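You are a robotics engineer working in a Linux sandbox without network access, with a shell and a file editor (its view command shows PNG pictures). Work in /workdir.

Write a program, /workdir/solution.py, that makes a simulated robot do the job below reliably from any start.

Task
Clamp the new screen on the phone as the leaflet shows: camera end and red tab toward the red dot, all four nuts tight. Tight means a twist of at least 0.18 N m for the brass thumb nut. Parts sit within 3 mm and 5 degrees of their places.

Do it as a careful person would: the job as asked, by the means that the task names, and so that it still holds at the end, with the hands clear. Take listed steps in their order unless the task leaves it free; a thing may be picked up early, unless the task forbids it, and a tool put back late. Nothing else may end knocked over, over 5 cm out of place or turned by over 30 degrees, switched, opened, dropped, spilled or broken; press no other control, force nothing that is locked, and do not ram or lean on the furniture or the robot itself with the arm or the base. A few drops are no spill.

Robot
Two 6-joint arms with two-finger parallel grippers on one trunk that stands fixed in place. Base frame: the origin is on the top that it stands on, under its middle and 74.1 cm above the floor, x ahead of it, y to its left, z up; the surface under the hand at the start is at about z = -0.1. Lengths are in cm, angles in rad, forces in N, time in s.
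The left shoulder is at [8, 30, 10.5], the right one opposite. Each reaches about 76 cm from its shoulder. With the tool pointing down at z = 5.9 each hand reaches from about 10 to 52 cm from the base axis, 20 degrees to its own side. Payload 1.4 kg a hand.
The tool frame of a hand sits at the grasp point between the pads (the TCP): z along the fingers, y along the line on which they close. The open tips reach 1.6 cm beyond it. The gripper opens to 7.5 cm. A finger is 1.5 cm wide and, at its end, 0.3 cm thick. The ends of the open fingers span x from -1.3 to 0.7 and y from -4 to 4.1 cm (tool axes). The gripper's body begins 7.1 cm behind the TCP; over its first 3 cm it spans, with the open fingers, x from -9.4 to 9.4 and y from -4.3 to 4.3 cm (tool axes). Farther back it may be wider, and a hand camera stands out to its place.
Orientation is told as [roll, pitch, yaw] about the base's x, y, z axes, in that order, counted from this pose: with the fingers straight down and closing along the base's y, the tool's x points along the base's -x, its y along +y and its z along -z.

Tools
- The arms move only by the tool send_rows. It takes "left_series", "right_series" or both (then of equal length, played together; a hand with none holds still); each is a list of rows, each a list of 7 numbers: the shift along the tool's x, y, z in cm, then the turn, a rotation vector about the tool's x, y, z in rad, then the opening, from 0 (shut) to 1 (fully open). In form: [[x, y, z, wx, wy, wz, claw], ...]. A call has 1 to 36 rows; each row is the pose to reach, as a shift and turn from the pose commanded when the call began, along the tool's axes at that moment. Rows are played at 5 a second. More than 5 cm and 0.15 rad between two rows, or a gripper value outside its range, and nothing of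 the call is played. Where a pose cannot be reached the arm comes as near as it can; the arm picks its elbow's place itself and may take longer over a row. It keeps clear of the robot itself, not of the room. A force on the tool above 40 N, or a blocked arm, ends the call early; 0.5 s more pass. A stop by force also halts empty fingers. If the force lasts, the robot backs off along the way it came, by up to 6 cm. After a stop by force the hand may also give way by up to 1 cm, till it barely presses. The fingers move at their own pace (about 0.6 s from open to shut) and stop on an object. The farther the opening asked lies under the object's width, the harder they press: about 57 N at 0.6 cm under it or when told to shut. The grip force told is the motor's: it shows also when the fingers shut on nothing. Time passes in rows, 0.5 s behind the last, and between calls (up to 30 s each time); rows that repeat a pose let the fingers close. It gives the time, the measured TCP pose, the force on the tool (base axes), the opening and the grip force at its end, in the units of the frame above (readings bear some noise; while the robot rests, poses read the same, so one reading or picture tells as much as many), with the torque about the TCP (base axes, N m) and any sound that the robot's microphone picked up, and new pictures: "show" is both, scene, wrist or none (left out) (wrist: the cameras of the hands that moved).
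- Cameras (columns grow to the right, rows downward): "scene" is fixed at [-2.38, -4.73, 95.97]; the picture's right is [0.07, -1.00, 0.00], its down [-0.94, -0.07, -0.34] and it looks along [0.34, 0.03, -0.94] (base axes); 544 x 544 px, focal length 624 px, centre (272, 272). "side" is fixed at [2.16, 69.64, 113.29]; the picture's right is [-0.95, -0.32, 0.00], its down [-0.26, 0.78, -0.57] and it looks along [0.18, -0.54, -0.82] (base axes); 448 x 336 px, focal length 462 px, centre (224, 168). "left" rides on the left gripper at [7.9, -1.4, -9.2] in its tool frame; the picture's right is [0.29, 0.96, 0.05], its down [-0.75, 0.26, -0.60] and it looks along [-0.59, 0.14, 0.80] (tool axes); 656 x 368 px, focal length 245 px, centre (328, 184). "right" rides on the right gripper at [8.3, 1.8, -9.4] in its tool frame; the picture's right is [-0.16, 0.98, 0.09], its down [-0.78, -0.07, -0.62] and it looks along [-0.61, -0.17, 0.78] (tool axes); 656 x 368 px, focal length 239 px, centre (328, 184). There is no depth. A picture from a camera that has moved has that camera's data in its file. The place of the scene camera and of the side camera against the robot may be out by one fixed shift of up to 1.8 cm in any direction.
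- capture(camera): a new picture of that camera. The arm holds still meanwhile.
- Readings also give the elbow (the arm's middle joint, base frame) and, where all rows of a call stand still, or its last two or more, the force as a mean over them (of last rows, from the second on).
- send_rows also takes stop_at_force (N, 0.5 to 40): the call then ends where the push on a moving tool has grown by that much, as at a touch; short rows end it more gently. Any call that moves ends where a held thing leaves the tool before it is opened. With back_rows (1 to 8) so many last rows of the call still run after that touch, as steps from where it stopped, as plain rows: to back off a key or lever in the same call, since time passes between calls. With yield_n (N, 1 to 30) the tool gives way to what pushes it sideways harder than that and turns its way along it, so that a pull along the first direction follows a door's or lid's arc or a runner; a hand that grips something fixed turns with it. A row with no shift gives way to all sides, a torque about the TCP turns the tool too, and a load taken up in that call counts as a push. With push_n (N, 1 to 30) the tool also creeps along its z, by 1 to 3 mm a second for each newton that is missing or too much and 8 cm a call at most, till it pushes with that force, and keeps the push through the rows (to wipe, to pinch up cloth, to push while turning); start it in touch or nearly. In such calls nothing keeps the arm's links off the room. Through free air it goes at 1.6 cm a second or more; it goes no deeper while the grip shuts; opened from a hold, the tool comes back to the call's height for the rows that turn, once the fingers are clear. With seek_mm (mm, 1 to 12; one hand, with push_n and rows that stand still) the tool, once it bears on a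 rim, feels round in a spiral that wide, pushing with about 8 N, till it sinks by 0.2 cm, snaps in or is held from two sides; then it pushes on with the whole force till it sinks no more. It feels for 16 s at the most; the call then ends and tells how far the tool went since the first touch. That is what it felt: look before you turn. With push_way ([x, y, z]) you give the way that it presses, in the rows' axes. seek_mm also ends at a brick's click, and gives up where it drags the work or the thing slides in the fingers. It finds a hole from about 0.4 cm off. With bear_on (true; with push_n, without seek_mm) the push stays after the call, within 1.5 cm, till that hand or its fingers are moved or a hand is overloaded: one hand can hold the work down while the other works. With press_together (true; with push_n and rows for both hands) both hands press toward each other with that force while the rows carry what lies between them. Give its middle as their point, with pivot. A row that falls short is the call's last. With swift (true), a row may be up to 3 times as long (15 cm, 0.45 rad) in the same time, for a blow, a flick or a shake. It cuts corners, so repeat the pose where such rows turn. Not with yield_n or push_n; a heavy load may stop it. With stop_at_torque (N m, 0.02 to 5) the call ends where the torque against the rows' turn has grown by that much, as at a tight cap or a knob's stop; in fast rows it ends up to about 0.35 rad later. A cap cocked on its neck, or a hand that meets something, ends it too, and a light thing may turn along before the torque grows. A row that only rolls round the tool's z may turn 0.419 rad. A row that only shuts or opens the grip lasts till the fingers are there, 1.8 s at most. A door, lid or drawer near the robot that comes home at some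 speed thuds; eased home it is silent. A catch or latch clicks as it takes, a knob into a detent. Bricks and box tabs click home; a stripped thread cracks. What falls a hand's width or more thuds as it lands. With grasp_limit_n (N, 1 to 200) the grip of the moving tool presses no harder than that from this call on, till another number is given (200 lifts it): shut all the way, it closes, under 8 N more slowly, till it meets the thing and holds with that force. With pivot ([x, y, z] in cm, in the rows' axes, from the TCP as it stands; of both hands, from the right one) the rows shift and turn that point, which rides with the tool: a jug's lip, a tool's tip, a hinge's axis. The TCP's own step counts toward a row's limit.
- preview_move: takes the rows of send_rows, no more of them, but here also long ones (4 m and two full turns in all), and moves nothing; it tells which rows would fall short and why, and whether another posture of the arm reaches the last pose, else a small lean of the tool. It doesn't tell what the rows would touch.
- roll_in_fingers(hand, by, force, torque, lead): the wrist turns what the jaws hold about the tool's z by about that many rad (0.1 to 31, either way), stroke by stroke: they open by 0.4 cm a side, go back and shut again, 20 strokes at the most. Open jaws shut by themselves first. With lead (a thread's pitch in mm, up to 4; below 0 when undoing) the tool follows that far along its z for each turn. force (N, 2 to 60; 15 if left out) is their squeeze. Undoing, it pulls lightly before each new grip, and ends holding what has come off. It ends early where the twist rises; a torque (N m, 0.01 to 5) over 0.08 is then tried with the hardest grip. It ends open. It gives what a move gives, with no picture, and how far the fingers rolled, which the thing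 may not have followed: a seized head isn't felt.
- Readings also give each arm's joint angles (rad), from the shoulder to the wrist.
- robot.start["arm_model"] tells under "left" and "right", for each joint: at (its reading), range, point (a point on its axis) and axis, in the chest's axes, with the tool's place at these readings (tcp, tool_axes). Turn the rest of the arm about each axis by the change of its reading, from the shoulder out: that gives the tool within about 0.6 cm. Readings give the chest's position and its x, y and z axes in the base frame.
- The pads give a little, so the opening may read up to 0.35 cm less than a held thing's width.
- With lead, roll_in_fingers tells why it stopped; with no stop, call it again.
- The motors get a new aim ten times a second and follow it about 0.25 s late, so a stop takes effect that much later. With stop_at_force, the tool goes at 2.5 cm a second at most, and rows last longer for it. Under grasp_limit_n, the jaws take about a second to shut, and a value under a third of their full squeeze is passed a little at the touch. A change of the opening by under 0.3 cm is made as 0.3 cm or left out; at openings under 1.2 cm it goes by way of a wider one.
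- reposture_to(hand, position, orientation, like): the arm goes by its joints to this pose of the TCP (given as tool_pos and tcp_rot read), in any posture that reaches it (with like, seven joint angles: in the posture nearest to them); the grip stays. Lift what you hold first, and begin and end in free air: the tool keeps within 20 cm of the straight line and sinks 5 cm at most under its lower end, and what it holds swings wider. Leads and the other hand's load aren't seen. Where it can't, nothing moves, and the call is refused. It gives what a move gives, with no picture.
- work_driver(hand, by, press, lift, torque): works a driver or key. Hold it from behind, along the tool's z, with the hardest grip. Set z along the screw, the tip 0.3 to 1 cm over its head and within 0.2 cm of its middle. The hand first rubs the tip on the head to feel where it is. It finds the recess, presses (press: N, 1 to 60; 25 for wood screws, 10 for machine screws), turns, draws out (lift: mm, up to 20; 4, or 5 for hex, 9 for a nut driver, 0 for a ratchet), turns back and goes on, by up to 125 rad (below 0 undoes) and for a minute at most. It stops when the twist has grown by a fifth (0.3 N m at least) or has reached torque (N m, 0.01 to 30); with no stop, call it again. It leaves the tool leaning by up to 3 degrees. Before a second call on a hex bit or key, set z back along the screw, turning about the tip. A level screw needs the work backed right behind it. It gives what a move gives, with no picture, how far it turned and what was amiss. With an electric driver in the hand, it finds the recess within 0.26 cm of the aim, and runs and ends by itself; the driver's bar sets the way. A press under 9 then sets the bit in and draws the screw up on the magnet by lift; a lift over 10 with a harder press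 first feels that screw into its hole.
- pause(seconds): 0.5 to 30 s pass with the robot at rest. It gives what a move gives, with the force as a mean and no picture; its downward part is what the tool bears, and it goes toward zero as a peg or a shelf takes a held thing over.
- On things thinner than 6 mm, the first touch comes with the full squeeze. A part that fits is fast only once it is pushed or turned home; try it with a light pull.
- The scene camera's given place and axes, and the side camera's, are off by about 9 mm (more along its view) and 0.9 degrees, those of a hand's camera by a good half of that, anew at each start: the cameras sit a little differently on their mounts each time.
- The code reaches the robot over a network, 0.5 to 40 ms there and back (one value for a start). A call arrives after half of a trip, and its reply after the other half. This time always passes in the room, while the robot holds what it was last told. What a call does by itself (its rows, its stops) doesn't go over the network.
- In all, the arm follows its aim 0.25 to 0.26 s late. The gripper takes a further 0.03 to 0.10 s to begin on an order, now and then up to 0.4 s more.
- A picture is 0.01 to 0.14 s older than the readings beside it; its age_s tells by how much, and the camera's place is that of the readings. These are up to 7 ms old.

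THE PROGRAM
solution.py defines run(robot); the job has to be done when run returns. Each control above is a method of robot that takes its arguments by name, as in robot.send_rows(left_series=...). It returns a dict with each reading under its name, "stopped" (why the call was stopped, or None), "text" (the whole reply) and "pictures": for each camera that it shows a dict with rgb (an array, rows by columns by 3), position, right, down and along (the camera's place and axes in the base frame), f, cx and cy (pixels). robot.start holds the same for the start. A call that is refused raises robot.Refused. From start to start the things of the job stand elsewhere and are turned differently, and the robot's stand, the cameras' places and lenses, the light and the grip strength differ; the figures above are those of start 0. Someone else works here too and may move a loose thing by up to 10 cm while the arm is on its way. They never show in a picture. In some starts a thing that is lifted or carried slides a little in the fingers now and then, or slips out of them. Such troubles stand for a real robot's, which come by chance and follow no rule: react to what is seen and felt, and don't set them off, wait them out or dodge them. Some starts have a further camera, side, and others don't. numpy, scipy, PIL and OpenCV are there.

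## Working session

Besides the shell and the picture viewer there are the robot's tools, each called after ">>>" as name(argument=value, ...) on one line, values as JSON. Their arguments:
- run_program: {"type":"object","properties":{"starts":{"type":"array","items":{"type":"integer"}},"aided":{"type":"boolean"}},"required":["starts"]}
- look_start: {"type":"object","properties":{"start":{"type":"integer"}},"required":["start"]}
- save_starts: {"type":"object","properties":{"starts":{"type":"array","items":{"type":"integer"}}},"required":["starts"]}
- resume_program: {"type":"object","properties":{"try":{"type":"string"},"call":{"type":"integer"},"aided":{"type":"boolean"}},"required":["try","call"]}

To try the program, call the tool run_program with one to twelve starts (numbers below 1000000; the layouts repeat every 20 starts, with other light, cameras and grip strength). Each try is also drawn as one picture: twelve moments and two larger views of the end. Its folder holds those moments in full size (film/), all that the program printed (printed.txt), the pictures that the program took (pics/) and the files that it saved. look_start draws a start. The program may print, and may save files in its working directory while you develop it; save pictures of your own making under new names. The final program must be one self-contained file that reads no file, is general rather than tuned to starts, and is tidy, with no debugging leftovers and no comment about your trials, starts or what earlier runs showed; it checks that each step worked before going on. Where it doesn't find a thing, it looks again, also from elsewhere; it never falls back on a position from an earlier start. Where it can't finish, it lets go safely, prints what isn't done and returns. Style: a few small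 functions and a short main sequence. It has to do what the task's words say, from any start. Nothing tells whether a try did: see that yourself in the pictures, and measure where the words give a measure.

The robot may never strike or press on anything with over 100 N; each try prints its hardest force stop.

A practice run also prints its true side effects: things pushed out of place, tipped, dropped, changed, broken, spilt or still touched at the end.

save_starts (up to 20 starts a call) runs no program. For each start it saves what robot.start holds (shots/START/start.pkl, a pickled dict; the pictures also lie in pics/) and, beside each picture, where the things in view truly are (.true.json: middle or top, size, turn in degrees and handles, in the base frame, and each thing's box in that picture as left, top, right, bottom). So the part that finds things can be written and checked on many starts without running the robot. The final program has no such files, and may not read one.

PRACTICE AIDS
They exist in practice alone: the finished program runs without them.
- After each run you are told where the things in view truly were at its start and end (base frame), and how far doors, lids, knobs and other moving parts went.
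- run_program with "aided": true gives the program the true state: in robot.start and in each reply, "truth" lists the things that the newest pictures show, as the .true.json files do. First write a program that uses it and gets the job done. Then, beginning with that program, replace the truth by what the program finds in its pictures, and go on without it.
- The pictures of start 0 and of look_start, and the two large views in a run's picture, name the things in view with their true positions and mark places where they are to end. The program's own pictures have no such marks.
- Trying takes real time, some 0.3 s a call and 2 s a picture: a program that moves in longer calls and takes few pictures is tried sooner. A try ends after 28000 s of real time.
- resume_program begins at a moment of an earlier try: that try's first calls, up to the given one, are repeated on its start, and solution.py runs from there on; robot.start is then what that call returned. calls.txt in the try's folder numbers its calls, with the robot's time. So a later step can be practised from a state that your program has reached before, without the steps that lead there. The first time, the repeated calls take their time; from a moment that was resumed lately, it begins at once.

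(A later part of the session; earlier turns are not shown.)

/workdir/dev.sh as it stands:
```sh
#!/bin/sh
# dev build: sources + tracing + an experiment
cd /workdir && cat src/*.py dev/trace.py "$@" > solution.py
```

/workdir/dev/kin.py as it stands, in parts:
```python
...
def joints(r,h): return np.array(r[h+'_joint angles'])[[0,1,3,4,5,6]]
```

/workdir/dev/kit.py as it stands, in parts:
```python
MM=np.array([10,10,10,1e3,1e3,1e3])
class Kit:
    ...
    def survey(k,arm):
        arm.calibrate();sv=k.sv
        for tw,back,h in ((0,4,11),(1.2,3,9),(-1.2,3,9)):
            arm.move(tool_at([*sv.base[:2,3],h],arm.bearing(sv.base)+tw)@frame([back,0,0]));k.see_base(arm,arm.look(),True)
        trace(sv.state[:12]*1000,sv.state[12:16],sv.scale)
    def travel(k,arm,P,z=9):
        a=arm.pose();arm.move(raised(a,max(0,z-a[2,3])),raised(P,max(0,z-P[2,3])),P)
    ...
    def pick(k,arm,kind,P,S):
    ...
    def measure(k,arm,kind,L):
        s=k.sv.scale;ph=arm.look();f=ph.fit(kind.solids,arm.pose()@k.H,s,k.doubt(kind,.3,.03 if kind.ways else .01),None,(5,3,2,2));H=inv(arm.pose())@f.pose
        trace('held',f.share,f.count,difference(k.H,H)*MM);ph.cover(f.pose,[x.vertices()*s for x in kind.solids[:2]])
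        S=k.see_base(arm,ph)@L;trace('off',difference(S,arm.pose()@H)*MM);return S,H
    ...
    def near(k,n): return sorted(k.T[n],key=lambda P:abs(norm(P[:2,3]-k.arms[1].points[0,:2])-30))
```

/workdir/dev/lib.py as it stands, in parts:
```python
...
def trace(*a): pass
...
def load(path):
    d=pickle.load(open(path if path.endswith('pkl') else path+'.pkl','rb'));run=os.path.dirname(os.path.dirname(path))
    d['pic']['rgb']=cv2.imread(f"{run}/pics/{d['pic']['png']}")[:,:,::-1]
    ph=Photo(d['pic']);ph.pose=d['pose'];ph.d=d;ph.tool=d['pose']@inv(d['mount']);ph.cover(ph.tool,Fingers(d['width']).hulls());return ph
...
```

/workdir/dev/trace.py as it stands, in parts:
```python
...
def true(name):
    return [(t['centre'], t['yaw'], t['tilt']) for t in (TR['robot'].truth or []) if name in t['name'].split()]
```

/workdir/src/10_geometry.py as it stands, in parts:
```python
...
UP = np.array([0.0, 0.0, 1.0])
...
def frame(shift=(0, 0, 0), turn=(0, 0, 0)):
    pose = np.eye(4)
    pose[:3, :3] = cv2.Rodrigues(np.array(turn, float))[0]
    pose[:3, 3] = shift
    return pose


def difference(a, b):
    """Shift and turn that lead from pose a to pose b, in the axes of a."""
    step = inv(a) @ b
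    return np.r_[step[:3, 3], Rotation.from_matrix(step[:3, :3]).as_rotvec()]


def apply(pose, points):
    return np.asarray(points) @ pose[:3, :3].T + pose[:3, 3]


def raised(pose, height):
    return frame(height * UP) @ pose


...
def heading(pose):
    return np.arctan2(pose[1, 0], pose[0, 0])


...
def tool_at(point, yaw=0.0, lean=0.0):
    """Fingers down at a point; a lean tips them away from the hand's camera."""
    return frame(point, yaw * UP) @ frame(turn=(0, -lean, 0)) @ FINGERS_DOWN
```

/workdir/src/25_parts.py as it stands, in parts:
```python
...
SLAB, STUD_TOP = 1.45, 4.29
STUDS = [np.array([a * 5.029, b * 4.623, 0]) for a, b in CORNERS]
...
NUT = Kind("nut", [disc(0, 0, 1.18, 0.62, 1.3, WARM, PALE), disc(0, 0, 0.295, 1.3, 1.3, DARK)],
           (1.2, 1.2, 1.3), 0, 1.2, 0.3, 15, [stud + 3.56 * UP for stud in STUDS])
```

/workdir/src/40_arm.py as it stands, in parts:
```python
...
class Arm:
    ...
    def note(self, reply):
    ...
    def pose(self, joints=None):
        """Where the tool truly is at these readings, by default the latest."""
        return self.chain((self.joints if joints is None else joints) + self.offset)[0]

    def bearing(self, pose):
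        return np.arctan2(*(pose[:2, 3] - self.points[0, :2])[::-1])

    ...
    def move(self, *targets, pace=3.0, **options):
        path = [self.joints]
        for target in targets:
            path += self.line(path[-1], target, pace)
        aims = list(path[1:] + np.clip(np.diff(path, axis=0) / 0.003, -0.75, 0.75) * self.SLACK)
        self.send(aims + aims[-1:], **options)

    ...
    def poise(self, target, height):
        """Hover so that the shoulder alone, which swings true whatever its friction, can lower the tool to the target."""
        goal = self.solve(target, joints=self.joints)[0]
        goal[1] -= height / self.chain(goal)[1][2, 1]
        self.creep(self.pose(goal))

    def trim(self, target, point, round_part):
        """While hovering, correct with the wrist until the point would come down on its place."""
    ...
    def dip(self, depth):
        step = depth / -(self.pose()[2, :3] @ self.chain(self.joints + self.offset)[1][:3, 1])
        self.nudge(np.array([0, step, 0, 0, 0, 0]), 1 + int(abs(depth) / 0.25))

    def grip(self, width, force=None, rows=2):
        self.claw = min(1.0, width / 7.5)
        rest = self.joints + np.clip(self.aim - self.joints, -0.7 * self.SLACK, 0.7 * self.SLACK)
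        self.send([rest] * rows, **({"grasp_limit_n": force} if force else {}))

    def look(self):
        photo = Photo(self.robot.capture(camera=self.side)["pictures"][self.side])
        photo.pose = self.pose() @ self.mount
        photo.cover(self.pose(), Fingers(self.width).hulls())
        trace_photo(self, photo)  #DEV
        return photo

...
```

```bash
cd /workdir && cat src/40_arm.py
```

```text
# ---------------------------------------------------------------- one arm

class Arm:
    """An arm that is steered by its joints, so that their friction, play and zero errors can be made up for."""
    JOINTS = [0, 1, 3, 4, 5, 6]
    SLACK = np.array([0.009, 0.021, 0.013, 0.014, 0.014, 0.012])    # how far friction keeps a joint from its aim
    FLEX = np.array([0, 0.075, 0.05, 0.17, 0.15, 0.12])             # share of that gap by which the reading runs ahead
    PLAY = np.array([0.0023, 0, 0, 0, 0, 0])                        # gear play that gravity does not take up

    def __init__(self, robot, side):
        self.robot, self.side = robot, side
        model, chest = robot.start["arm_model"][side], np.round(robot.start["chest position"], 1)
        self.zero, self.points, self.axes, limits = (np.array(model[key])[self.JOINTS]
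                                                     for key in ("at", "point", "axis", "range"))
        self.points += chest
        self.lowest, self.highest = limits[:, 0] + 0.025, limits[:, 1] - 0.025
        self.tool = frame(model["tcp"] + chest, Rotation.from_matrix(np.transpose(model["tool_axes"])).as_rotvec())
        self.offset = np.zeros(6)                       # true minus read joint angles
        self.aim, self.claw = self.zero, 1.0
        self.note(robot.start)
        self.mount = inv(self.pose()) @ Photo(robot.start["pictures"][side]).pose

    def note(self, reply):
        self.reply, self.width = reply, reply[self.side + "_gripper_width"]
        turn = Rotation.from_euler("xyz", reply[self.side + "_tcp_rot"]).as_rotvec()
        joints = np.array(reply[self.side + "_joint angles"])[self.JOINTS]
        pose, rates = self.chain(joints)
        miss = difference(pose, frame(reply[self.side + "_tool_pos"], turn) @ FINGERS_DOWN)
        weighted = rates.T * np.square([0.055] * 3 + [1] * 3)       # blend the two noisy readings
        joints += np.linalg.solve(weighted @ rates + np.eye(6), weighted @ miss)
        self.joints = joints - self.FLEX * (self.aim - joints) - self.PLAY * np.tanh((self.aim - joints) / 0.002)

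    def chain(self, joints):
        """The tool's pose and its Jacobian, in the tool's axes."""
        pose, lines = np.eye(4), []
        for axis, point, angle in zip(self.axes, self.points, joints - self.zero):
            lines.append((pose[:3, :3] @ axis, apply(pose, point)))
            step = frame(turn=axis * angle)
            step[:3, 3] = point - step[:3, :3] @ point
            pose = pose @ step
        pose = pose @ self.tool
        axes, points = np.swapaxes(lines, 0, 1)
        return pose, np.hstack([np.cross(axes, pose[:3, 3] - points) @ pose[:3, :3], axes @ pose[:3, :3]]).T

    def pose(self, joints=None):
        """Where the tool truly is at these readings, by default the latest."""
        return self.chain((self.joints if joints is None else joints) + self.offset)[0]

    def bearing(self, pose):
        return np.arctan2(*(pose[:2, 3] - self.points[0, :2])[::-1])

    def solve(self, target, margin=0.015, joints=None):
        """Readings that bring the tool to the target, and by how much its joints' ends make it miss."""
        if joints is None:
            twist = wrapped(heading(target @ FINGERS_DOWN) - self.bearing(target))
            joints = np.r_[self.bearing(target) * self.axes[0, 2], self.zero[1:5], twist * self.axes[5, 2]]
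        low = self.lowest + margin - np.minimum(self.offset, 0)
        high = self.highest - margin - np.maximum(self.offset, 0)
        weight = np.array([1, 1, 1, 5, 5, 5])
        for _ in range(25):
            joints = np.clip(joints, low, high)
            pose, rates = self.chain(joints + self.offset)
            miss, rates = difference(pose, target) * weight, rates * weight[:, None]
            step = np.linalg.lstsq(rates, miss, rcond=None)[0]
            free = ~((joints <= low) & (step < 0) | (joints >= high) & (step > 0))
            step = np.linalg.lstsq(rates * free, miss, rcond=None)[0]
            if abs(step).max() < 1e-4:
                break
            joints = joints + step * min(1, 0.5 / abs(step).max())
        return np.clip(joints, low, high), norm(miss)

    def spaced(self, aims):
        """The aims, with more put in where they lie further apart than a row may go."""
        rows = [self.aim]
        for aim in np.clip(aims, self.lowest, self.highest):
            step = difference(self.chain(rows[-1])[0], self.chain(aim)[0])
            rows += list(np.linspace(rows[-1], aim, int(max(norm(step[:3]) / 4.5, norm(step[3:]) / 0.14)) + 2)[1:])
        return rows[1:]

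    def send(self, aims, **options):
        """Play a list of joint aims."""
        aims = self.spaced(aims)
        for first in range(0, len(aims), 36):
            batch, origin = aims[first:first + 36], self.chain(self.aim)[0]
            rows = [[*difference(origin, self.chain(aim)[0]).tolist(), float(self.claw)] for aim in batch]
            reply = self.robot.send_rows(**{self.side + "_series": rows}, **options)
            self.aim = batch[-1]
            self.note(reply)
            trace_move(self)  #DEV
            if reply["stopped"] or "out of reach" in reply["text"]:
                self.aim = self.joints
                raise Trouble(f"the {self.side} arm was stopped ({reply['stopped'] or 'out of reach'})")

    def line(self, start, target, pace):
        """Joint angles along a straight line from the joints `start` to a pose, `pace` cm to a row."""
        goal = self.solve(target)[0]
        a, b = self.pose(start), self.pose(goal)
        count = int(max(norm((b - a)[:3, 3]) / pace, norm(difference(a, b)[3:]) / 0.11, abs(goal - start).max() / 0.13)) + 1
        path = []
        for share in np.arange(1, count) / count:
            between = start + share * (goal - start)
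            pose = self.pose(between)
            pose[:3, 3] = a[:3, 3] + share * (b - a)[:3, 3]
            path.append(self.solve(pose, joints=between)[0])
        return path + [goal]

    def move(self, *targets, pace=3.0, **options):
        path = [self.joints]
        for target in targets:
            path += self.line(path[-1], target, pace)
        aims = list(path[1:] + np.clip(np.diff(path, axis=0) / 0.003, -0.75, 0.75) * self.SLACK)
        self.send(aims + aims[-1:], **options)

    def nudge(self, step, rows=1, **options):
        """A short step of the joints, each aim running ahead by what the friction takes."""
        way, lag = np.sign(step) * (abs(step) > 0.0012), self.aim - self.joints
        lead = np.where(way, way * np.clip(way * lag, 0.7 * self.SLACK, 1.7 * self.SLACK), lag)
        self.send([self.joints + lead + way * abs(step) * min(1, k / rows) for k in range(1, rows + 2)], **options)

    def creep(self, target, **options):
        miss = difference(self.pose(), target)
        step = self.solve(target, joints=self.joints)[0] - self.joints
        self.nudge(step, 1 + int(norm(miss[:3]) / 0.5 + norm(miss[3:]) / 0.08), **options)

    def correction(self, target, point, round_part):
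        """Steps of shoulder and wrist that bring a point of the tool to where the target has it.

        A round part may turn, so that the wrist's roll, with its short lever, can do the fine work.
        """
        pose, rates = self.chain(self.joints + self.offset)
        miss = difference(pose @ frame(point), target @ frame(point))
        rates[:3] += np.cross(rates[3:].T, point).T
        rows, used = ([0, 1, 2], [0, 1, 0, 0, 1, 1]) if round_part else ([0, 1, 2, 5], [0, 1, 0, 1, 1, 1])
        return np.linalg.lstsq(rates[rows] * used, miss[rows], rcond=None)[0]

    def poise(self, target, height):
        """Hover so that the shoulder alone, which swings true whatever its friction, can lower the tool to the target."""
        goal = self.solve(target, joints=self.joints)[0]
        goal[1] -= height / self.chain(goal)[1][2, 1]
        self.creep(self.pose(goal))

    def trim(self, target, point, round_part):
        """While hovering, correct with the wrist until the point would come down on its place."""
        for _ in range(8):
            step = self.correction(target, point, round_part)
            trace("    trim", step * 1e3)  #DEV
            step *= abs(step) > [1, 1, 1, 0.003, 0.0025, 0.005]
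            if not step.any():
                break
            self.nudge(0.85 * step)

    def dip(self, depth):
        step = depth / -(self.pose()[2, :3] @ self.chain(self.joints + self.offset)[1][:3, 1])
        self.nudge(np.array([0, step, 0, 0, 0, 0]), 1 + int(abs(depth) / 0.25))

    def grip(self, width, force=None, rows=2):
        self.claw = min(1.0, width / 7.5)
        rest = self.joints + np.clip(self.aim - self.joints, -0.7 * self.SLACK, 0.7 * self.SLACK)
        self.send([rest] * rows, **({"grasp_limit_n": force} if force else {}))

    def look(self):
        photo = Photo(self.robot.capture(camera=self.side)["pictures"][self.side])
        photo.pose = self.pose() @ self.mount
        photo.cover(self.pose(), Fingers(self.width).hulls())
        trace_photo(self, photo)  #DEV
        return photo

    def calibrate(self):
        """Find how the camera sits on the hand from the outline of the fingers."""
        photo = Photo(self.robot.capture(camera=self.side)["pictures"][self.side])
        fit = photo.search([Fingers(self.width)], photo.pose @ inv(self.mount), 1, [0.5] * 3 + [0.007] * 3, 1.2)
        self.mount = inv(fit.pose) @ photo.pose
```

```bash
cd /workdir && cat dev/trace.py dev/kit.py dev/e6.py dev/e8.py dev/lib.py
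```

```text
import pickle, os, time
np.set_printoptions(precision=2, suppress=True, linewidth=200)
TR = dict(n=0, log=None, robot=None, last=None, calls=0, t=0)
def trace(*a):
    if TR['log'] is None: TR['log'] = open('trace.txt', 'w')
    print(f"[{TR['calls']} {TR['t']:.0f}s]", *[round(float(x), 3) if isinstance(x, (float, np.floating)) else x for x in a], file=TR['log'], flush=True)
def trace_move(arm):
    r = arm.reply; TR['t'] = r['t']
    with open('moves.pkl', 'ab') as f: pickle.dump((TR['calls'], arm.side, arm.aim, arm.joints, r[arm.side + '_ft_force'], r[arm.side + '_torque'], arm.chain(arm.joints)), f)
    trace('  mv', arm.side[0], arm.pose()[:3, 3], 'lag', ((arm.aim - arm.joints) * 1000).round().astype(int), 'F', r[arm.side + '_ft_force'], 'w', arm.width, r[arm.side + '_grasp_force'],
          [(k, v) for k, v in r.items() if not k.startswith(('left_', 'right_', 'chest', 'text', 'truth', 'pictures')) and 'joints allow' not in k and k != 't' and v] or '')
def trace_photo(arm, photo):
    os.makedirs('dbg', exist_ok=True)
    photo.name = f"dbg/{TR['calls']:04d}_{arm.side[0] if arm else 's'}"
    if arm: pickle.dump(dict(pic=TR['last'], pose=photo.pose, mount=arm.mount, width=arm.width, joints=arm.joints, offset=arm.offset, side=arm.side, state=TR['survey'].state if TR.get('survey') else None), open(photo.name + '.pkl', 'wb'))
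def trace_fit(photo, at, met):
    if not hasattr(photo, 'name'): return
    if not hasattr(photo, 'im'):
        im = np.clip(photo.rgb[:, :, ::-1], 0, 255).astype(np.uint8)
        photo.im = cv2.resize(im, None, fx=2, fy=2, interpolation=cv2.INTER_CUBIC)
    for p, g in zip(at, met):
        cv2.circle(photo.im, tuple((np.clip((p + .5) * 2 - .5, -99, 3000) * 4).round().astype(int).tolist()), 3, (255, 0, 255) if g else (0, 255, 255), -1, cv2.LINE_AA, 2)
    cv2.imwrite(photo.name + '.jpg', photo.im, [cv2.IMWRITE_JPEG_QUALITY, 88])
class Spy:
    def __init__(s, robot): s.r = robot; s.start = robot.start; s.Refused = robot.Refused; s.truth = robot.start.get('truth'); TR['robot'] = s
    def __getattr__(s, name):
        def call(**k):
            r = getattr(s.r, name)(**k); TR['calls'] += 1
            if r.get('pictures'):
                p = list(r['pictures'].values())[0]
                TR['last'] = dict(p, rgb=None, png=sorted(os.listdir('pics'), key=lambda f: (int(f.split('_')[0]), f.endswith('png')))[-1])
                s.truth = r.get('truth')
            return r
        return call
def true(name):
    return [(t['centre'], t['yaw'], t['tilt']) for t in (TR['robot'].truth or []) if name in t['name'].split()]
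MM=np.array([10,10,10,1e3,1e3,1e3])
class Kit:
    def __init__(k,robot):
        k.robot=robot=Spy(robot);k.arms=[Arm(robot,s) for s in('left','right')];k.T={}
        for t in robot.truth: k.T.setdefault(t['name'].split()[-1],[]).append(frame(t['centre'][:2]+[t['foot_top_z'][0]],np.radians(t['yaw'])*UP))
        k.sc=robot.start['truth'][0]['size'][0]/19
        k.sv=TR['survey']=Survey(k.arms,raised(k.T['base'][0],SLAB*k.sc),k.sc);trace('true',k.sv.state[12:],k.sc);k.built=list(BASE)
        for a in k.arms: a.home=a.pose()
    def see_base(k,arm,ph,first=False):
        sv=k.sv
        if first: f=ph.fit(k.built,sv.base,sv.scale,[2,2,2,.1,.1,.1],ph.slide(k.built,scaled(inv(ph.pose)@sv.base,1/sv.scale),3),(20,14,10,8,5,3,2,2))
        else: f=ph.fit(k.built,sv.base,sv.scale,[.5,.5,.5,.02,.02,.03],None,(10,8,5,3,2,2))
        trace('base',f.share,f.count);view=inv(ph.pose)@f.pose;sv.update(arm,view);return arm.pose()@arm.mount@view
    def survey(k,arm):
        arm.calibrate();sv=k.sv
        for tw,back,h in ((0,4,11),(1.2,3,9),(-1.2,3,9)):
            arm.move(tool_at([*sv.base[:2,3],h],arm.bearing(sv.base)+tw)@frame([back,0,0]));k.see_base(arm,arm.look(),True)
        trace(sv.state[:12]*1000,sv.state[12:16],sv.scale)
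    def travel(k,arm,P,z=9):
        a=arm.pose();arm.move(raised(a,max(0,z-a[2,3])),raised(P,max(0,z-P[2,3])),P)
    def doubt(k,kind,a=1,t=.02): return [a,a,a if kind.ways else .15,t,t,.1 if kind.ways else .001]
    def pick(k,arm,kind,P,S):
        s=k.sv.scale
        yaws=[0,np.pi] if kind.ways else [arm.bearing(P)-heading(P)]
        def tw(Q): q,m=arm.solve(raised(Q,4.5),.06);return abs(q[5])+30*m
        opts=[(tool_at([0,0,kind.tips*s+1.6],y),S@frame(turn=j*UP)) for y in yaws for j in (np.arange(kind.ways or 18)*2*np.pi/(kind.ways or 18))]
        G,S=min(opts,key=lambda o:max(tw(P@o[0])*(kind.ways>0),tw(o[1]@o[0])))
        arm.claw=min(1,(2*kind.half_grip*s+1.6)/7.5);top=(kind.size[2]-kind.tips)*s
        k.travel(arm,raised(P@G,top+3))
        if not kind.ways:
            arm.look();c=min(true(kind.name),key=lambda t:norm(t[0]-P[:3,3]))[0]
            if norm(c[:2]-P[:2,3])>1: P=frame([*(c[:2]-P[:2,3]),0])@P;k.travel(arm,raised(P@G,top+3))
        for h,span in ((top+.7,2.5),(None,.6)):
            f=arm.look().search(kind.solids,P,s,k.doubt(kind),span);trace(kind.name,f.share,f.count,difference(P,f.pose));P=f.pose if kind.ways else levelled(f.pose)
            if f.share<.4: raise Trouble('lost '+kind.name)
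            if h: arm.creep(raised(P@G,h))
        arm.creep(P@G);trace('down',difference(arm.pose(),P@G))
        arm.grip(0,kind.force,6);H=inv(arm.pose())@P;trace('width',arm.width,2*kind.half_grip*k.sc)
        arm.move(raised(arm.pose(),3),pace=1)
        f=arm.look().fit(kind.solids,arm.pose()@H,s,k.doubt(kind,.5,.05 if kind.ways else .02));k.H=inv(arm.pose())@f.pose;trace('held',f.share,f.count,difference(H,k.H),difference(inv(G),k.H))
        return S
    def measure(k,arm,kind,L):
        s=k.sv.scale;ph=arm.look();f=ph.fit(kind.solids,arm.pose()@k.H,s,k.doubt(kind,.3,.03 if kind.ways else .01),None,(5,3,2,2));H=inv(arm.pose())@f.pose
        trace('held',f.share,f.count,difference(k.H,H)*MM);ph.cover(f.pose,[x.vertices()*s for x in kind.solids[:2]])
        S=k.see_base(arm,ph)@L;trace('off',difference(S,arm.pose()@H)*MM);return S,H
    def place(k,arm,kind,S,entry,end,release=True):
        s=k.sv.scale;L=inv(k.sv.base)@S
        k.travel(arm,raised(S,entry*s+1.5)@inv(k.H),10.5)
        S,H=k.measure(arm,kind,L);E=S@frame(entry*s*UP)@inv(H);arm.poise(E,.7)
        for i in range(2):
            S,H=k.measure(arm,kind,L);E=S@frame(entry*s*UP)@inv(H);arm.trim(E,H[:3,3],.035)
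        arm.dip(raised(E,-.4),H[:3,3]);trace('went',difference(S,arm.pose()@H)*MM,entry*s*10)
        if kind is not NUT: arm.creep(S@frame(end*UP)@inv(H));trace('went',difference(S,arm.pose()@H)*MM)
        arm.look();k.tell(kind,S)
        if not release: return S,H
        arm.grip(2*kind.half_grip*s+1,None,3);arm.move(raised(arm.pose(),4),pace=1);arm.look();k.tell(kind,S)
        k.built+=[x.shifted(L[:3,3]/s) for x in kind.solids[:None if kind in(PLATE,NUT) else 1]]
    def tell(k,kind,S): trace('true',true('base'),sorted(true(kind.name),key=lambda t:norm(t[0]-S[:3,3]))[:1])
    def near(k,n): return sorted(k.T[n],key=lambda P:abs(norm(P[:2,3]-k.arms[1].points[0,:2])-30))
def run(robot):
    k=Kit(robot);L,R=k.arms;sv=k.sv
    k.survey(R);R.move(R.home);k.survey(L)
    try:
        for kind,entry in ((PHONE,1.52),(SCREEN,.82),(PAD,.57),(SLEEVE,4.29),(PLATE,1.69),(NUT,.73)):
            for i,(seat,P) in enumerate(zip(kind.seats,k.near(kind.name))):
                arm=L if kind.ways else R
                for a in k.arms:
                    if a is not arm and apart(a.pose(),a.home)>3: k.travel(a,a.home)
                trace('=====',kind.name,arm.side)
                S=k.pick(arm,kind,P,sv.base@frame(np.array(seat)*sv.scale))
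                r=k.place(arm,kind,S,entry,.6 if kind is SLEEVE else .25 if kind is PAD else -.1,kind is not NUT)
                if kind is NUT: 
                    pickle.dump(dict(state=sv.state,spread=sv.spread,arms=[(a.mount,a.aim,a.claw) for a in k.arms],r=r),open('state.pkl','wb'))
                    for j in range(3):
                        rep=k.robot.roll_in_fingers(hand='right',by=(4,20,30)[j],force=15,torque=.3,lead=1.0);arm.note(rep);trace(rep['t'],rep['text'][-500:],difference(r[0],arm.pose()@r[1])*MM);arm.look();k.tell(kind,S)
                    return
    except Trouble as e: print(e)
def run(robot):
    k=Kit(robot);L,R=k.arms;sv=k.sv;arm=R;kind=NUT._replace(tips=-.2,force=25)
    k.survey(R);s=sv.scale;mode=int(os.getcwd().split('start')[-1])
    P=k.near('nut')[0];P[2,3]=sv.bench
    stud=min(STUDS,key=lambda p:norm(apply(sv.base,p)-arm.points[0]))*s
    k.pick(arm,kind,P,sv.base@frame(stud));trace('H',k.H[:3,3])
    top=sv.base@frame(stud+STUD_TOP*s*UP);T=tool_at(top[:3,3],arm.bearing(top)-1.2)
    S=frame(top[:3,3],heading(T@k.H)*UP);LL=inv(sv.base)@S
    k.travel(arm,raised(S,1.5)@inv(k.H),10)
    def tell(tag): arm.look();trace(tag,difference(S,arm.pose()@H)*MM,true('base'),sorted(true('nut'),key=lambda t:norm(t[0]-S[:3,3]))[:1],arm.reply['right_torque'])
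    for d in ((.4,0),(0,0),(.15,0),(-.15,0),(0,.15),(0,-.15),(.25,0),(-.25,0),(0,0)):
        S,H=k.measure(arm,kind,LL);S=frame(S[:3,3],heading(arm.pose()@H)*UP)
        if d[0]>.3: arm.poise(S@inv(H),.7)
        arm.trim(S@inv(H)@frame([*d,0]),H[:3,3],True);arm.dip((arm.pose()@H-S)[2,3]+.7);tell(f'TEST {d}')
        if TR.get('z') and d==(0,0): break
        TR['z']=TR.get('z') or d==(0,0);arm.dip(-.8)
    if mode%2:
        T0=arm.pose()
        for i in range(1,6):
            arm.move(raised(T0@frame(H[:3,3])@frame(turn=[0,0,.5*i])@frame(-H[:3,3]),-.4));tell(f'TURN {i}')
    arm.grip(3.4,None,3);tell('OPEN')
    for j in range(3):
        rep=k.robot.roll_in_fingers(hand='right',by=(2,3,12.5)[j],force=15,torque=.3,lead=1.0);arm.note(rep);trace(rep['t'],{a:b for a,b in rep.items() if not a.startswith(('left','right_','chest','text','truth'))});tell('ROLL')
import pickle,sys,glob,json,os,re
for f in sorted(glob.glob('/workdir/src/*.py')): exec(compile(open(f).read(),f,'exec'))
sys.path.append('/workdir');from mont import mont
np.set_printoptions(precision=3,suppress=True,linewidth=190)
def trace(*a): pass
def trace_fit(photo,at,met): photo.marks=getattr(photo,'marks',[])+[(at,met)]
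def load(path):
    d=pickle.load(open(path if path.endswith('pkl') else path+'.pkl','rb'));run=os.path.dirname(os.path.dirname(path))
    d['pic']['rgb']=cv2.imread(f"{run}/pics/{d['pic']['png']}")[:,:,::-1]
    ph=Photo(d['pic']);ph.pose=d['pose'];ph.d=d;ph.tool=d['pose']@inv(d['mount']);ph.cover(ph.tool,Fingers(d['width']).hulls());return ph
def draw(ph,z=2,last=None):
    im=cv2.resize(np.clip(ph.rgb[:,:,::-1],0,255).astype(np.uint8),None,fx=z,fy=z,interpolation=cv2.INTER_CUBIC)
    for at,met in getattr(ph,'marks',[])[last:]:
        for p,g in zip(at,met): cv2.circle(im,tuple((np.clip((p+.5)*z-.5,-99,4000)*4).round().astype(int).tolist()),4,(255,0,255) if g else (0,255,255),-1,cv2.LINE_AA,2)
    return im
def rect(ph,P,hx,hy,res,sc=1):
    x,y=np.meshgrid(np.arange(-hx,hx,res),-np.arange(-hy,hy,res))
    uv=ph.pixels(apply(inv(ph.pose)@P,np.stack([x,y,0*x],-1)*sc)).astype(np.float32)
    return np.clip(cv2.remap(ph.rgb,uv,None,cv2.INTER_CUBIC)[:,:,::-1],0,255).astype(np.uint8)
def moves(run):
    out=[];f=open(f'/workdir/runs/{run}/moves.pkl','rb')
    while 1:
        try: out.append(pickle.load(f))
        except EOFError: return out
```

```bash
cd /workdir && rm dev/views*.pkl && ls runs runs/014_start13 runs/014_start13/dbg shots/0 shots/0/pics && cat mont.py && ./mont.py v/a.png 2 1.3 shots/4/pics/000_scene.png shots/13/pics/000_scene.png shots/0/pics/000_scene.png shots/19/pics/000_scene.png; cat runs/014_start13/trace.txt | grep -v '  mv' | cut -c1-260 | tail -50
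```

```text
runs:
002_start1
003_start0
005_start14
005_start5
005_start6
006_start14
006_start5
006_start6
007_start13
007_start2
007_start5
008_start0
008_start13
008_start4
009_start0
009_start24
010_start24
010_start5
011_start16
011_start4
012_start13
012_start34
013_start20
013_start4
014_start13
014_start14

runs/014_start13:
calls.txt
dbg
film
film.png
moves.pkl
pics
printed.txt
solution.py
trace.txt

runs/014_start13/dbg:
0003_r.jpg
0003_r.pkl
0005_r.jpg
0005_r.pkl
0007_r.jpg
0007_r.pkl
0009_r.pkl
0010_r.jpg
0010_r.pkl
0012_r.jpg
0012_r.pkl
0016_r.jpg
0016_r.pkl
0018_r.jpg
0018_r.pkl
0024_r.pkl
0026_r.jpg
0026_r.pkl
0030_r.pkl
0032_r.jpg
0032_r.pkl
0034_r.pkl
0036_r.jpg
0036_r.pkl
0040_r.pkl
0042_r.jpg
0042_r.pkl
0046_r.pkl
0048_r.jpg
0048_r.pkl
0058_r.pkl
0060_r.jpg
0060_r.pkl
0066_r.pkl
0068_r.jpg
0068_r.pkl
0078_r.pkl
0080_r.jpg
0080_r.pkl
0088_r.pkl
0090_r.pkl
0092_r.pkl
0094_r.pkl

shots/0:
pics
start.pkl

shots/0/pics:
000_left.json
000_left.png
000_left.true.json
000_right.json
000_right.png
000_right.true.json
000_scene.json
000_scene.png
000_scene.true.json
000_side.json
000_side.png
000_side.true.json
#!/usr/bin/env python3
"""mont.py out cols scale files...  (file may be path:x0,y0,x1,y1)"""
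import sys,cv2,numpy as np,os
def mont(ims,cols,out,scale=1,names=None):
    ims=[cv2.resize(i,None,fx=scale,fy=scale,interpolation=cv2.INTER_CUBIC if scale>1 else cv2.INTER_AREA) if scale!=1 else i.copy() for i in ims]
    h=max(i.shape[0] for i in ims);w=max(i.shape[1] for i in ims)
    rows=(len(ims)+cols-1)//cols
    M=np.zeros((rows*h,cols*w,3),np.uint8)
    for k,i in enumerate(ims):
        if names: cv2.putText(i,names[k],(3,12),0,.42,(0,0,0),3);cv2.putText(i,names[k],(3,12),0,.42,(0,255,255),1)
        M[k//cols*h:k//cols*h+i.shape[0],k%cols*w:k%cols*w+i.shape[1]]=i
    cv2.imwrite(out,M)
if __name__=='__main__':
    ims=[];names=[]
    for f in sys.argv[4:]:
        f,_,c=f.partition(':'); i=cv2.imread(f)
        if c: x0,y0,x1,y1=map(int,c.split(',')); i=i[y0:y1,x0:x1]
        ims.append(i);names.append(os.path.basename(f)[:-4])
    mont(ims,int(sys.argv[2]),sys.argv[1],float(sys.argv[3]),names)
[48 52s] base 0.743 409
[48 52s] survey miss [ 0.1  -0.15 -0.15 -0.86  0.05 -3.72]
[48 52s] off [-1.32 -1.31  5.12  5.49 32.38 65.88]
[48 52s]     trim [  0.    21.83   0.     0.    12.82 -14.7 ]
[49 53s]     trim [ 0.   21.66  0.    0.   10.32 -1.71]
[50 54s]     trim [-0.   21.45  0.    0.    4.26 -1.89]
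[51 55s]     trim [ 0.   22.24  0.    0.   -2.97  1.06]
[52 56s]     trim [ 0.   25.29  0.    0.   -8.34 -1.38]
[53 57s]     trim [-0.   25.71  0.    0.   -3.55 -0.71]
[54 58s]     trim [-0.   25.71  0.    0.   -4.   -0.7 ]
[55 58s]     trim [-0.   27.24  0.    0.    2.87 -1.32]
[58 61s] TEST (0, -0.15) [ 0.15 -1.64  1.44 -6.71  8.1  19.05] [([19.8, -4.0, 2.0], -174.0, 0)] [([15.6, -8.8, 5.1], -63.0, 0)] [-0.03, -0.18, 0.01]
[60 63s] held 0.776 35 [-0.   -0.4   0.64  0.88 -0.65 -0.  ]
[60 63s] base 0.828 426
[60 63s] survey miss [ 0.47  0.43 -0.1  -0.33  1.76  1.49]
[60 63s] off [-0.32 -1.43  0.81  5.93 27.71 81.07]
[60 63s]     trim [ -0.     4.9    0.     0.    -6.24 -18.09]
[61 64s]     trim [ -0.     5.86   0.     0.    -6.82 -18.32]
[62 65s]     trim [  0.     4.76   0.     0.    -3.69 -18.41]
[63 66s]     trim [ 0.   10.51  0.    0.   -7.74 -8.31]
[64 67s]     trim [-0.   18.7   0.    0.   -1.92 -1.88]
[66 68s] TEST (0.25, 0) [-0.59 -3.09  0.93 -7.44 25.57 53.33] [([19.7, -4.0, 2.0], -174.0, 0)] [([15.5, -8.9, 5.2], -61.0, 0)] [0.03, -0.17, 0.01]
[68 70s] held 0.637 30 [-0.07 -0.29  0.92  1.52 -0.55 -0.  ]
[68 70s] base 0.717 421
[68 70s] survey miss [-0.16 -0.32  0.27 -0.64 -0.11  2.72]
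[68 70s] off [ -1.02  -1.6    7.72  12.52  55.33 132.72]
[68 70s]     trim [-0.   31.32  0.    0.   34.48 84.98]
[69 71s]     trim [ 0.   30.17  0.    0.   12.88 25.1 ]
[70 72s]     trim [ 0.   30.67  0.    0.   -2.71 -1.49]
[71 73s]     trim [ 0.   37.31  0.    0.   -5.19 -9.34]
[72 74s]     trim [  0.    36.81   0.     0.    -2.79 -10.82]
[73 74s]     trim [-0.   37.01  0.    0.   -2.9  -4.24]
[74 75s]     trim [ 0.   36.74  0.    0.   -3.55 -5.3 ]
[75 76s]     trim [ 0.   36.    0.    0.    3.68 17.45]
[78 79s] TEST (-0.25, 0) [ -0.04   2.21   2.11  15.59   4.71 -85.1 ] [([19.7, -4.0, 2.0], -174.0, 0)] [([15.9, -8.8, 5.3], -66.0, 1)] [0.02, -0.01, 0.02]
[80 81s] held 0.676 32 [-0.03  0.    0.76  1.1  -0.21  0.  ]
[80 81s] base 0.771 423
[80 81s] survey miss [ 0.35  0.14  0.03 -0.58  0.73 -0.84]
[80 81s] off [-0.29  2.09  6.8  30.97 31.63 47.58]
[80 81s]     trim [ 0.   33.63  0.    0.   -7.64 11.05]
[81 82s]     trim [ 0.   35.9   0.    0.   -6.6  -7.43]
[82 83s]     trim [ 0.   36.44  0.    0.   -7.72 -4.92]
[83 84s]     trim [ 0.   37.38  0.    0.    0.74  5.37]
[84 84s]     trim [ 0.   36.68  0.    0.    2.94  4.45]
[85 85s]     trim [ 0.   36.82  0.    0.    2.53  2.55]
[86 86s]     trim [ 0.   36.89  0.    0.   -1.68  2.49]
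[88 88s] TEST (0, 0) [ 1.65 -3.4   2.91 -9.5  -0.92 -0.24] [([19.8, -4.0, 2.0], -173.0, 0)] [([15.5, -9.0, 5.3], -69.0, 15)] [-0.03, -0.06, 0.03]
[90 90s] TURN 1 [  -2.08   -2.3     1.46   -6.45   10.47 -484.7 ] [([19.8, -4.0, 2.0], -173.0, 0)] [([15.5, -8.8, 5.2], -97.0, 15)] [0.05, 0.03, 0.04]
[92 92s] TURN 2 [  -2.99   -0.88    1.94  -11.37   15.94 -987.95] [([19.8, -4.0, 2.0], -173.0, 0)] [([15.5, -8.8, 5.2], -126.0, 14)] [0.01, -0.07, 0.04]
[94 93s] TURN 3 [   -1.26    -0.02     2.02  -232.75    16.75 -1180.79] [([19.8, -4.0, 2.0], -173.0, 0)] [([15.6, -8.9, 5.3], -134.0, 8)] [-0.1, -0.17, 0.05]
```

View /workdir/v/a.png

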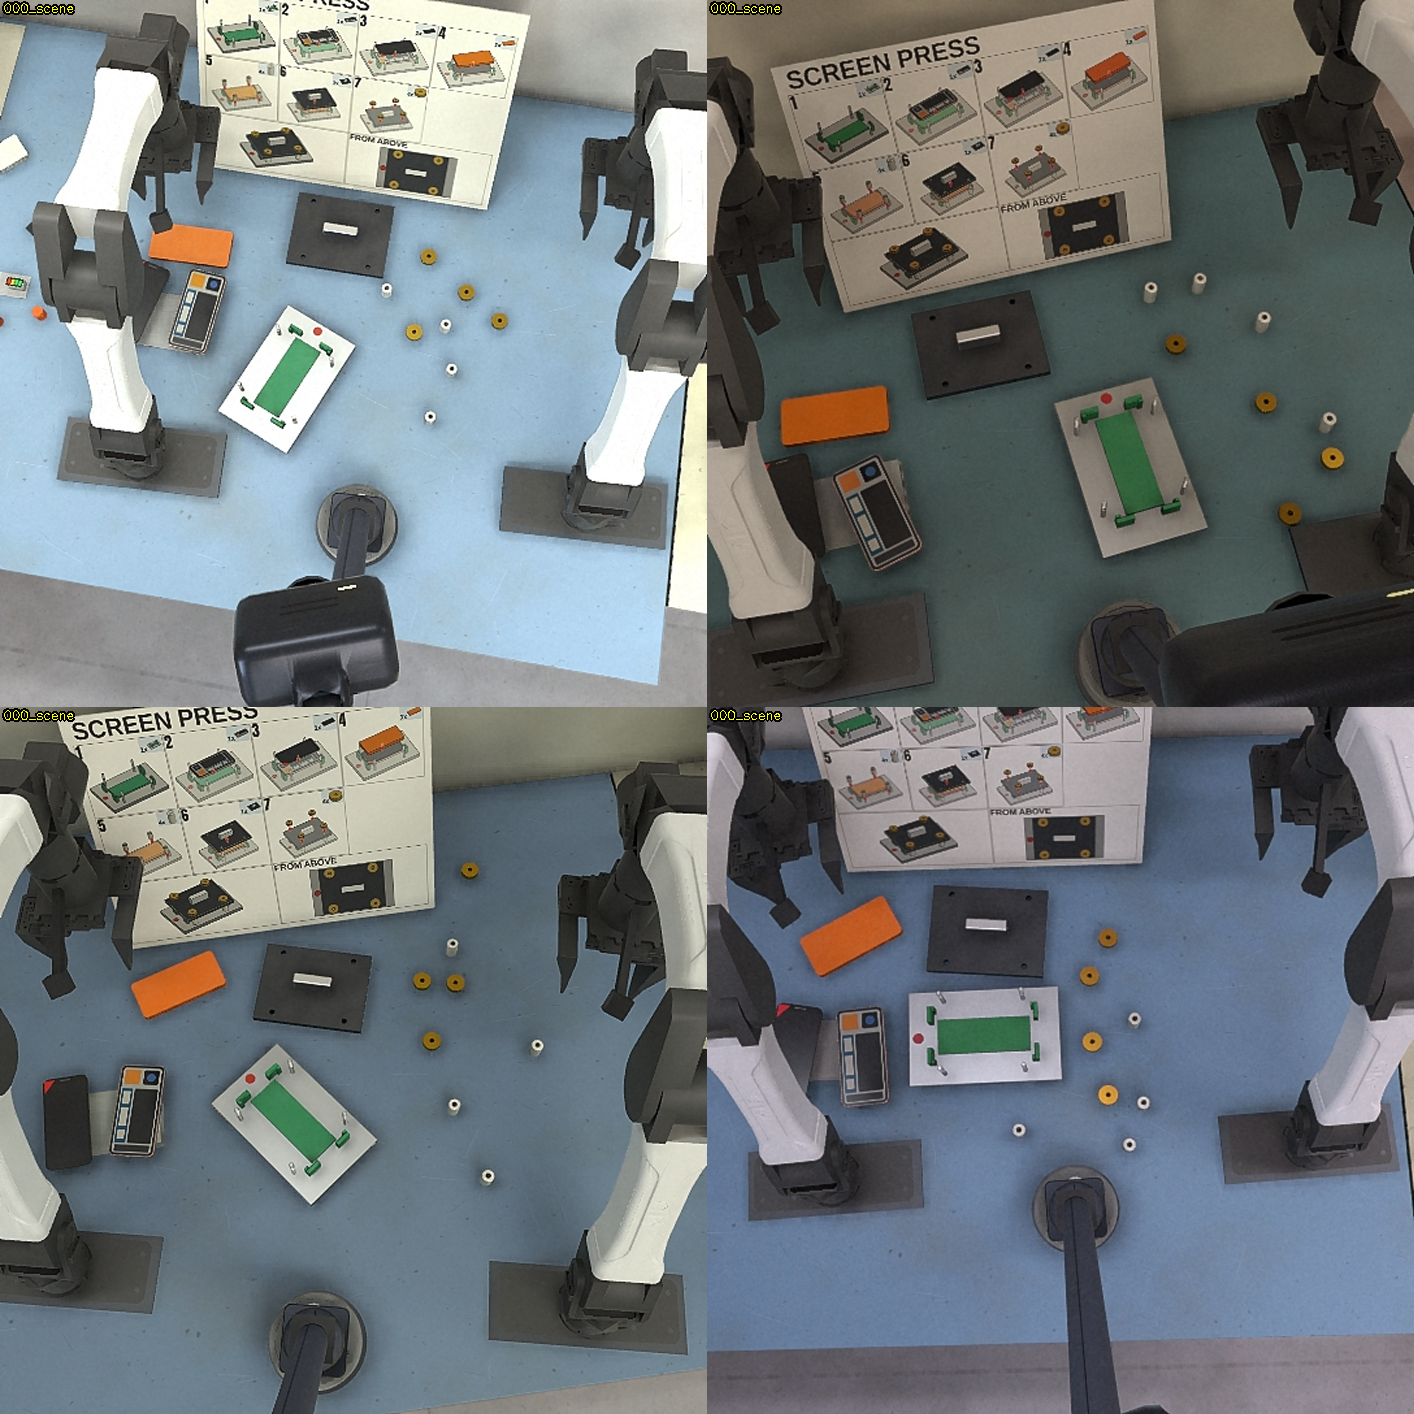

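```bash
cd /workdir && ./mont.py v/a.png 2 1 runs/014_start13/dbg/0012_r.jpg:300,100,1000,600 runs/014_start13/dbg/0016_r.jpg:300,100,1000,600 runs/014_start13/dbg/0018_r.jpg:300,100,1000,600 runs/014_start13/dbg/0026_r.jpg:300,100,1000,600; grep -v '  mv' runs/014_start13/trace.txt | cut -c1-220 | head -40
```

```text
[0 0s] true [19.8  -4.    0.67 -3.04  0.94] 0.942
[3 3s] base 0.88 585
[3 3s] survey miss [ 2.74 -5.16 -0.35 33.16 12.89  7.54]
[5 6s] base 0.873 575
[5 6s] survey miss [ 1.5  -0.58 -0.2  -4.93  3.59  1.97]
[7 12s] base 0.887 539
[7 12s] survey miss [ 1.33 -0.01 -0.3   1.3  -2.48 -4.85]
[7 12s] [ 0.    0.    0.    0.    0.    0.    9.61  3.53  6.28  6.25 34.24 15.74] [19.5  -3.99  0.67 -3.04] 0.931
[10 15s] nut 0.785 59 [-0.09 -0.33 -0.04 -0.    0.    0.  ]
[12 17s] nut 0.733 53 [-0.04 -0.03 -0.02 -0.    0.    0.  ]
[13 19s] down [-0.11 -0.08  0.03  0.    0.    0.01]
[14 21s] width 2.26 2.261
[16 22s] held 0.654 31 [-0.09 -0.06  0.06  0.   -0.   -0.  ] [-0.04  0.01  0.04  0.   -0.   -0.  ]
[16 22s] H [-0.01  0.04  1.37]
[18 25s] held 0.704 32 [-0.08 -0.32  0.41  0.8  -0.15  0.  ]
[18 25s] base 0.884 452
[18 25s] survey miss [-1.08  0.04 -0.13 -1.52 -2.58  0.68]
[18 25s] off [ 4.87 -0.4  14.69 -5.88 -6.91  9.95]
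[19 27s]     trim [  0.    37.06   0.     0.   -28.76 -83.51]
[20 28s]     trim [  0.    35.47   0.     0.   -21.15 -41.05]
[21 28s]     trim [-0.   35.47  0.    0.   -3.59 -0.21]
[22 29s]     trim [ 0.   35.44  0.    0.   -2.29  3.1 ]
[24 31s] TEST (0.4, 0) [ -0.43  -6.18   1.59 -40.58  18.25 100.23] [([19.8, -4.0, 2.0], -174.0, 0)] [([15.2, -8.8, 5.3], -85.0, 7)] [-0.05, -0.17, -0.02]
[26 33s] held 0.192 13 [0.25 1.37 0.36 0.2  0.2  0.  ]
[26 33s] base 0.86 446
[26 33s] survey miss [-0.38 -0.05  0.03 -2.85 -0.68 -0.53]
[26 33s] off [ -2.78  -3.87   7.65 -17.93  54.05 116.3 ]
[26 33s]     trim [ 0.   30.41  0.    0.   31.24 31.96]
[27 34s]     trim [-0.   30.13  0.    0.   12.9   7.48]
[28 35s]     trim [-0.   31.47  0.    0.    0.33  0.99]
[30 37s] TEST (0, 0) [  0.38   0.16  -0.17 -12.73   7.25 -34.4 ] [([19.8, -4.0, 2.0], -174.0, 0)] [([15.6, -8.8, 5.1], -87.0, 0)] [-0.05, -0.1, 0.05]
[32 38s] held 0.643 32 [-0.03  0.34  1.03  1.51 -0.59 -0.  ]
[32 38s] base 0.729 433
[32 38s] survey miss [ 0.91  0.05 -0.13 -2.5   0.65 -2.06]
[32 38s] off [-1.02 -0.93  5.03  8.8  37.58 80.39]
[32 38s]     trim [ 0.   23.75  0.    0.    0.68  0.82]
[34 40s] TEST (0.15, 0) [  0.28  -2.25   0.51 -10.57   4.24   2.22] [([19.8, -4.0, 2.0], -174.0, 0)] [([15.6, -8.9, 5.1], -87.0, 0)] [0.04, -0.12, 0.0]
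[36 42s] held 0.609 30 [ 0.    0.26  1.33  1.91 -0.31 -0.  ]
[36 42s] base 0.739 434
[36 42s] survey miss [-0.15 -0.32  0.26 -0.54 -0.99 -0.01]
```

View /workdir/v/a.png

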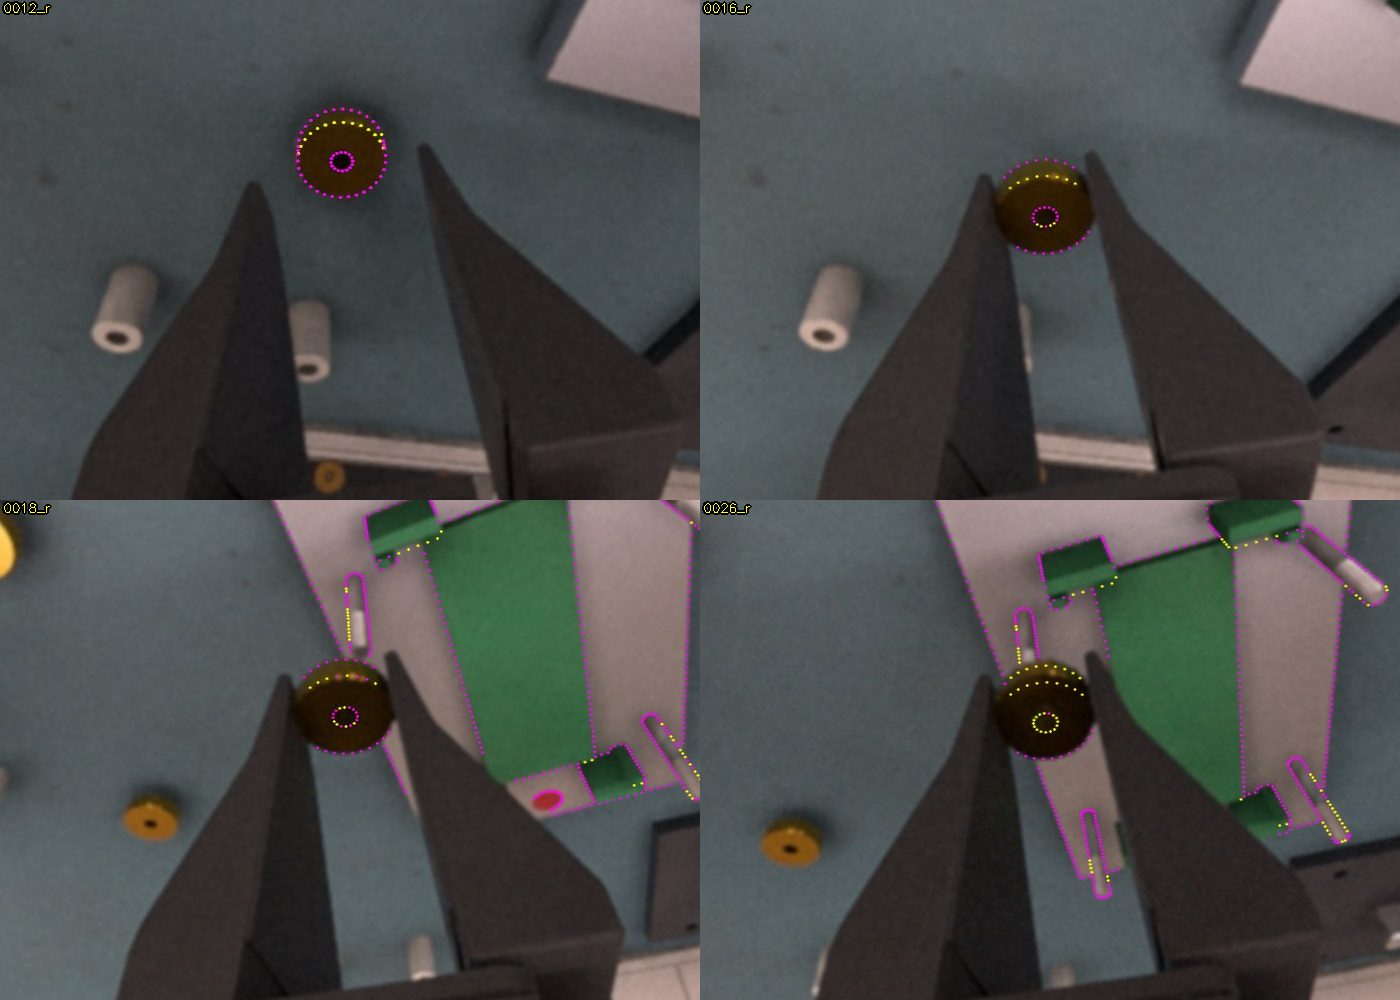

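```bash
cd /workdir && python3 - <<'E'
import pickle,numpy as np
s=pickle.load(open('shots/0/start.pkl','rb'))
m=s['arm_model']['right']
for k in m: print(k,np.round(m[k],3).tolist())
E
cat > dev/e9.py <<'E'
def run(robot):
    k=Kit(robot);L,R=k.arms;sv=k.sv;arm=R;kind=NUT._replace(tips=.1,force=30)
    k.survey(R);s=sv.scale;mode=int(os.getcwd().split('start')[-1])
    P=k.near('nut')[0];P[2,3]=sv.bench
    stud=min(STUDS,key=lambda p:norm(apply(sv.base,p)-arm.points[0]))*s
    k.pick(arm,kind,P,sv.base@frame(stud));trace('H',k.H[:3,3])
    top=sv.base@frame(stud+STUD_TOP*s*UP);T=tool_at(top[:3,3],arm.bearing(top)+1.5)
    S=frame(top[:3,3],heading(T@k.H)*UP);LL=inv(sv.base)@S
    k.travel(arm,raised(S,1.5)@inv(k.H),10)
    def tell(tag): arm.look();trace(tag,difference(S,arm.pose()@H)*MM,true('base'),sorted(true('nut'),key=lambda t:norm(t[0]-S[:3,3]))[:1],arm.reply['right_ft_force'],arm.reply['right_torque'],arm.joints[5],arm.width)
    S,H=k.measure(arm,kind,LL);S=frame(S[:3,3],heading(arm.pose()@H)*UP)
    arm.poise(S@inv(H),.7)
    S,H=k.measure(arm,kind,LL);S=frame(S[:3,3],heading(arm.pose()@H)*UP)
    arm.trim(S@inv(H),H[:3,3],True);arm.dip((arm.pose()@H-S)[2,3]+.1);tell('DIP')
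    for i in range(2): arm.dip(.15);tell('DIP')
    if mode%2:
        T0=arm.pose()
        for i in range(1,7):
            arm.move(raised(T0@frame(H[:3,3])@frame(turn=[0,0,.5*i])@frame(-H[:3,3]),-.2));tell(f'TURN {i}')
        arm.grip(3.4,None,3);tell('OPEN')
        arm.move(T0);tell('BACK')
    for by in (3,6,12,20,30):
        rep=k.robot.roll_in_fingers(hand='right',by=by,force=15,torque=.3,lead=1.0);arm.aim=arm.joints;arm.note(rep);arm.aim=arm.joints;arm.note(rep);arm.aim=arm.joints;arm.note(rep)
        trace(rep['t'],{a:b for a,b in rep.items() if not a.startswith(('left','right_','chest','text','truth'))});tell('ROLL')
E
./dev.sh dev/kit.py dev/e9.py
```

```text
at [0.013, 0.454, 0.0, 1.287, 1.421, 1.556, 0.02]
range [[-2.583, 3.019], [-1.536, 2.059], [0.0, 0.0], [0.035, 3.054], [-1.536, 1.536], [0.035, 3.107], [-2.059, 2.059]]
point [[6.0, -30.0, -4.09], [8.0, -29.97, 0.0], [8.0, -29.97, 0.0], [19.58, -29.83, 23.73], [44.74, -29.51, 25.49], [48.53, -29.47, 18.01], [44.51, -29.47, 14.56]]
axis [[0.0, 0.0, 1.0], [-0.012, 1.0, 0.0], [0.0, 0.0, 0.0], [-0.012, 1.0, 0.0], [-0.012, 1.0, 0.0], [-1.0, -0.012, 0.02], [-0.021, 0.015, -1.0]]Traceback (most recent call last):
  File "<stdin>", line 4, in <module>
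    return _wrapfunc(a, 'round', decimals=decimals, out=out)
    return _wrapit(obj, method, *args, **kwds)
    result = getattr(arr, method)(*args, **kwds)
numpy._core._exceptions._UFuncOutputCastingError: Cannot cast ufunc 'multiply' output from dtype('float64') to dtype('bool') with casting rule 'same_kind'
```

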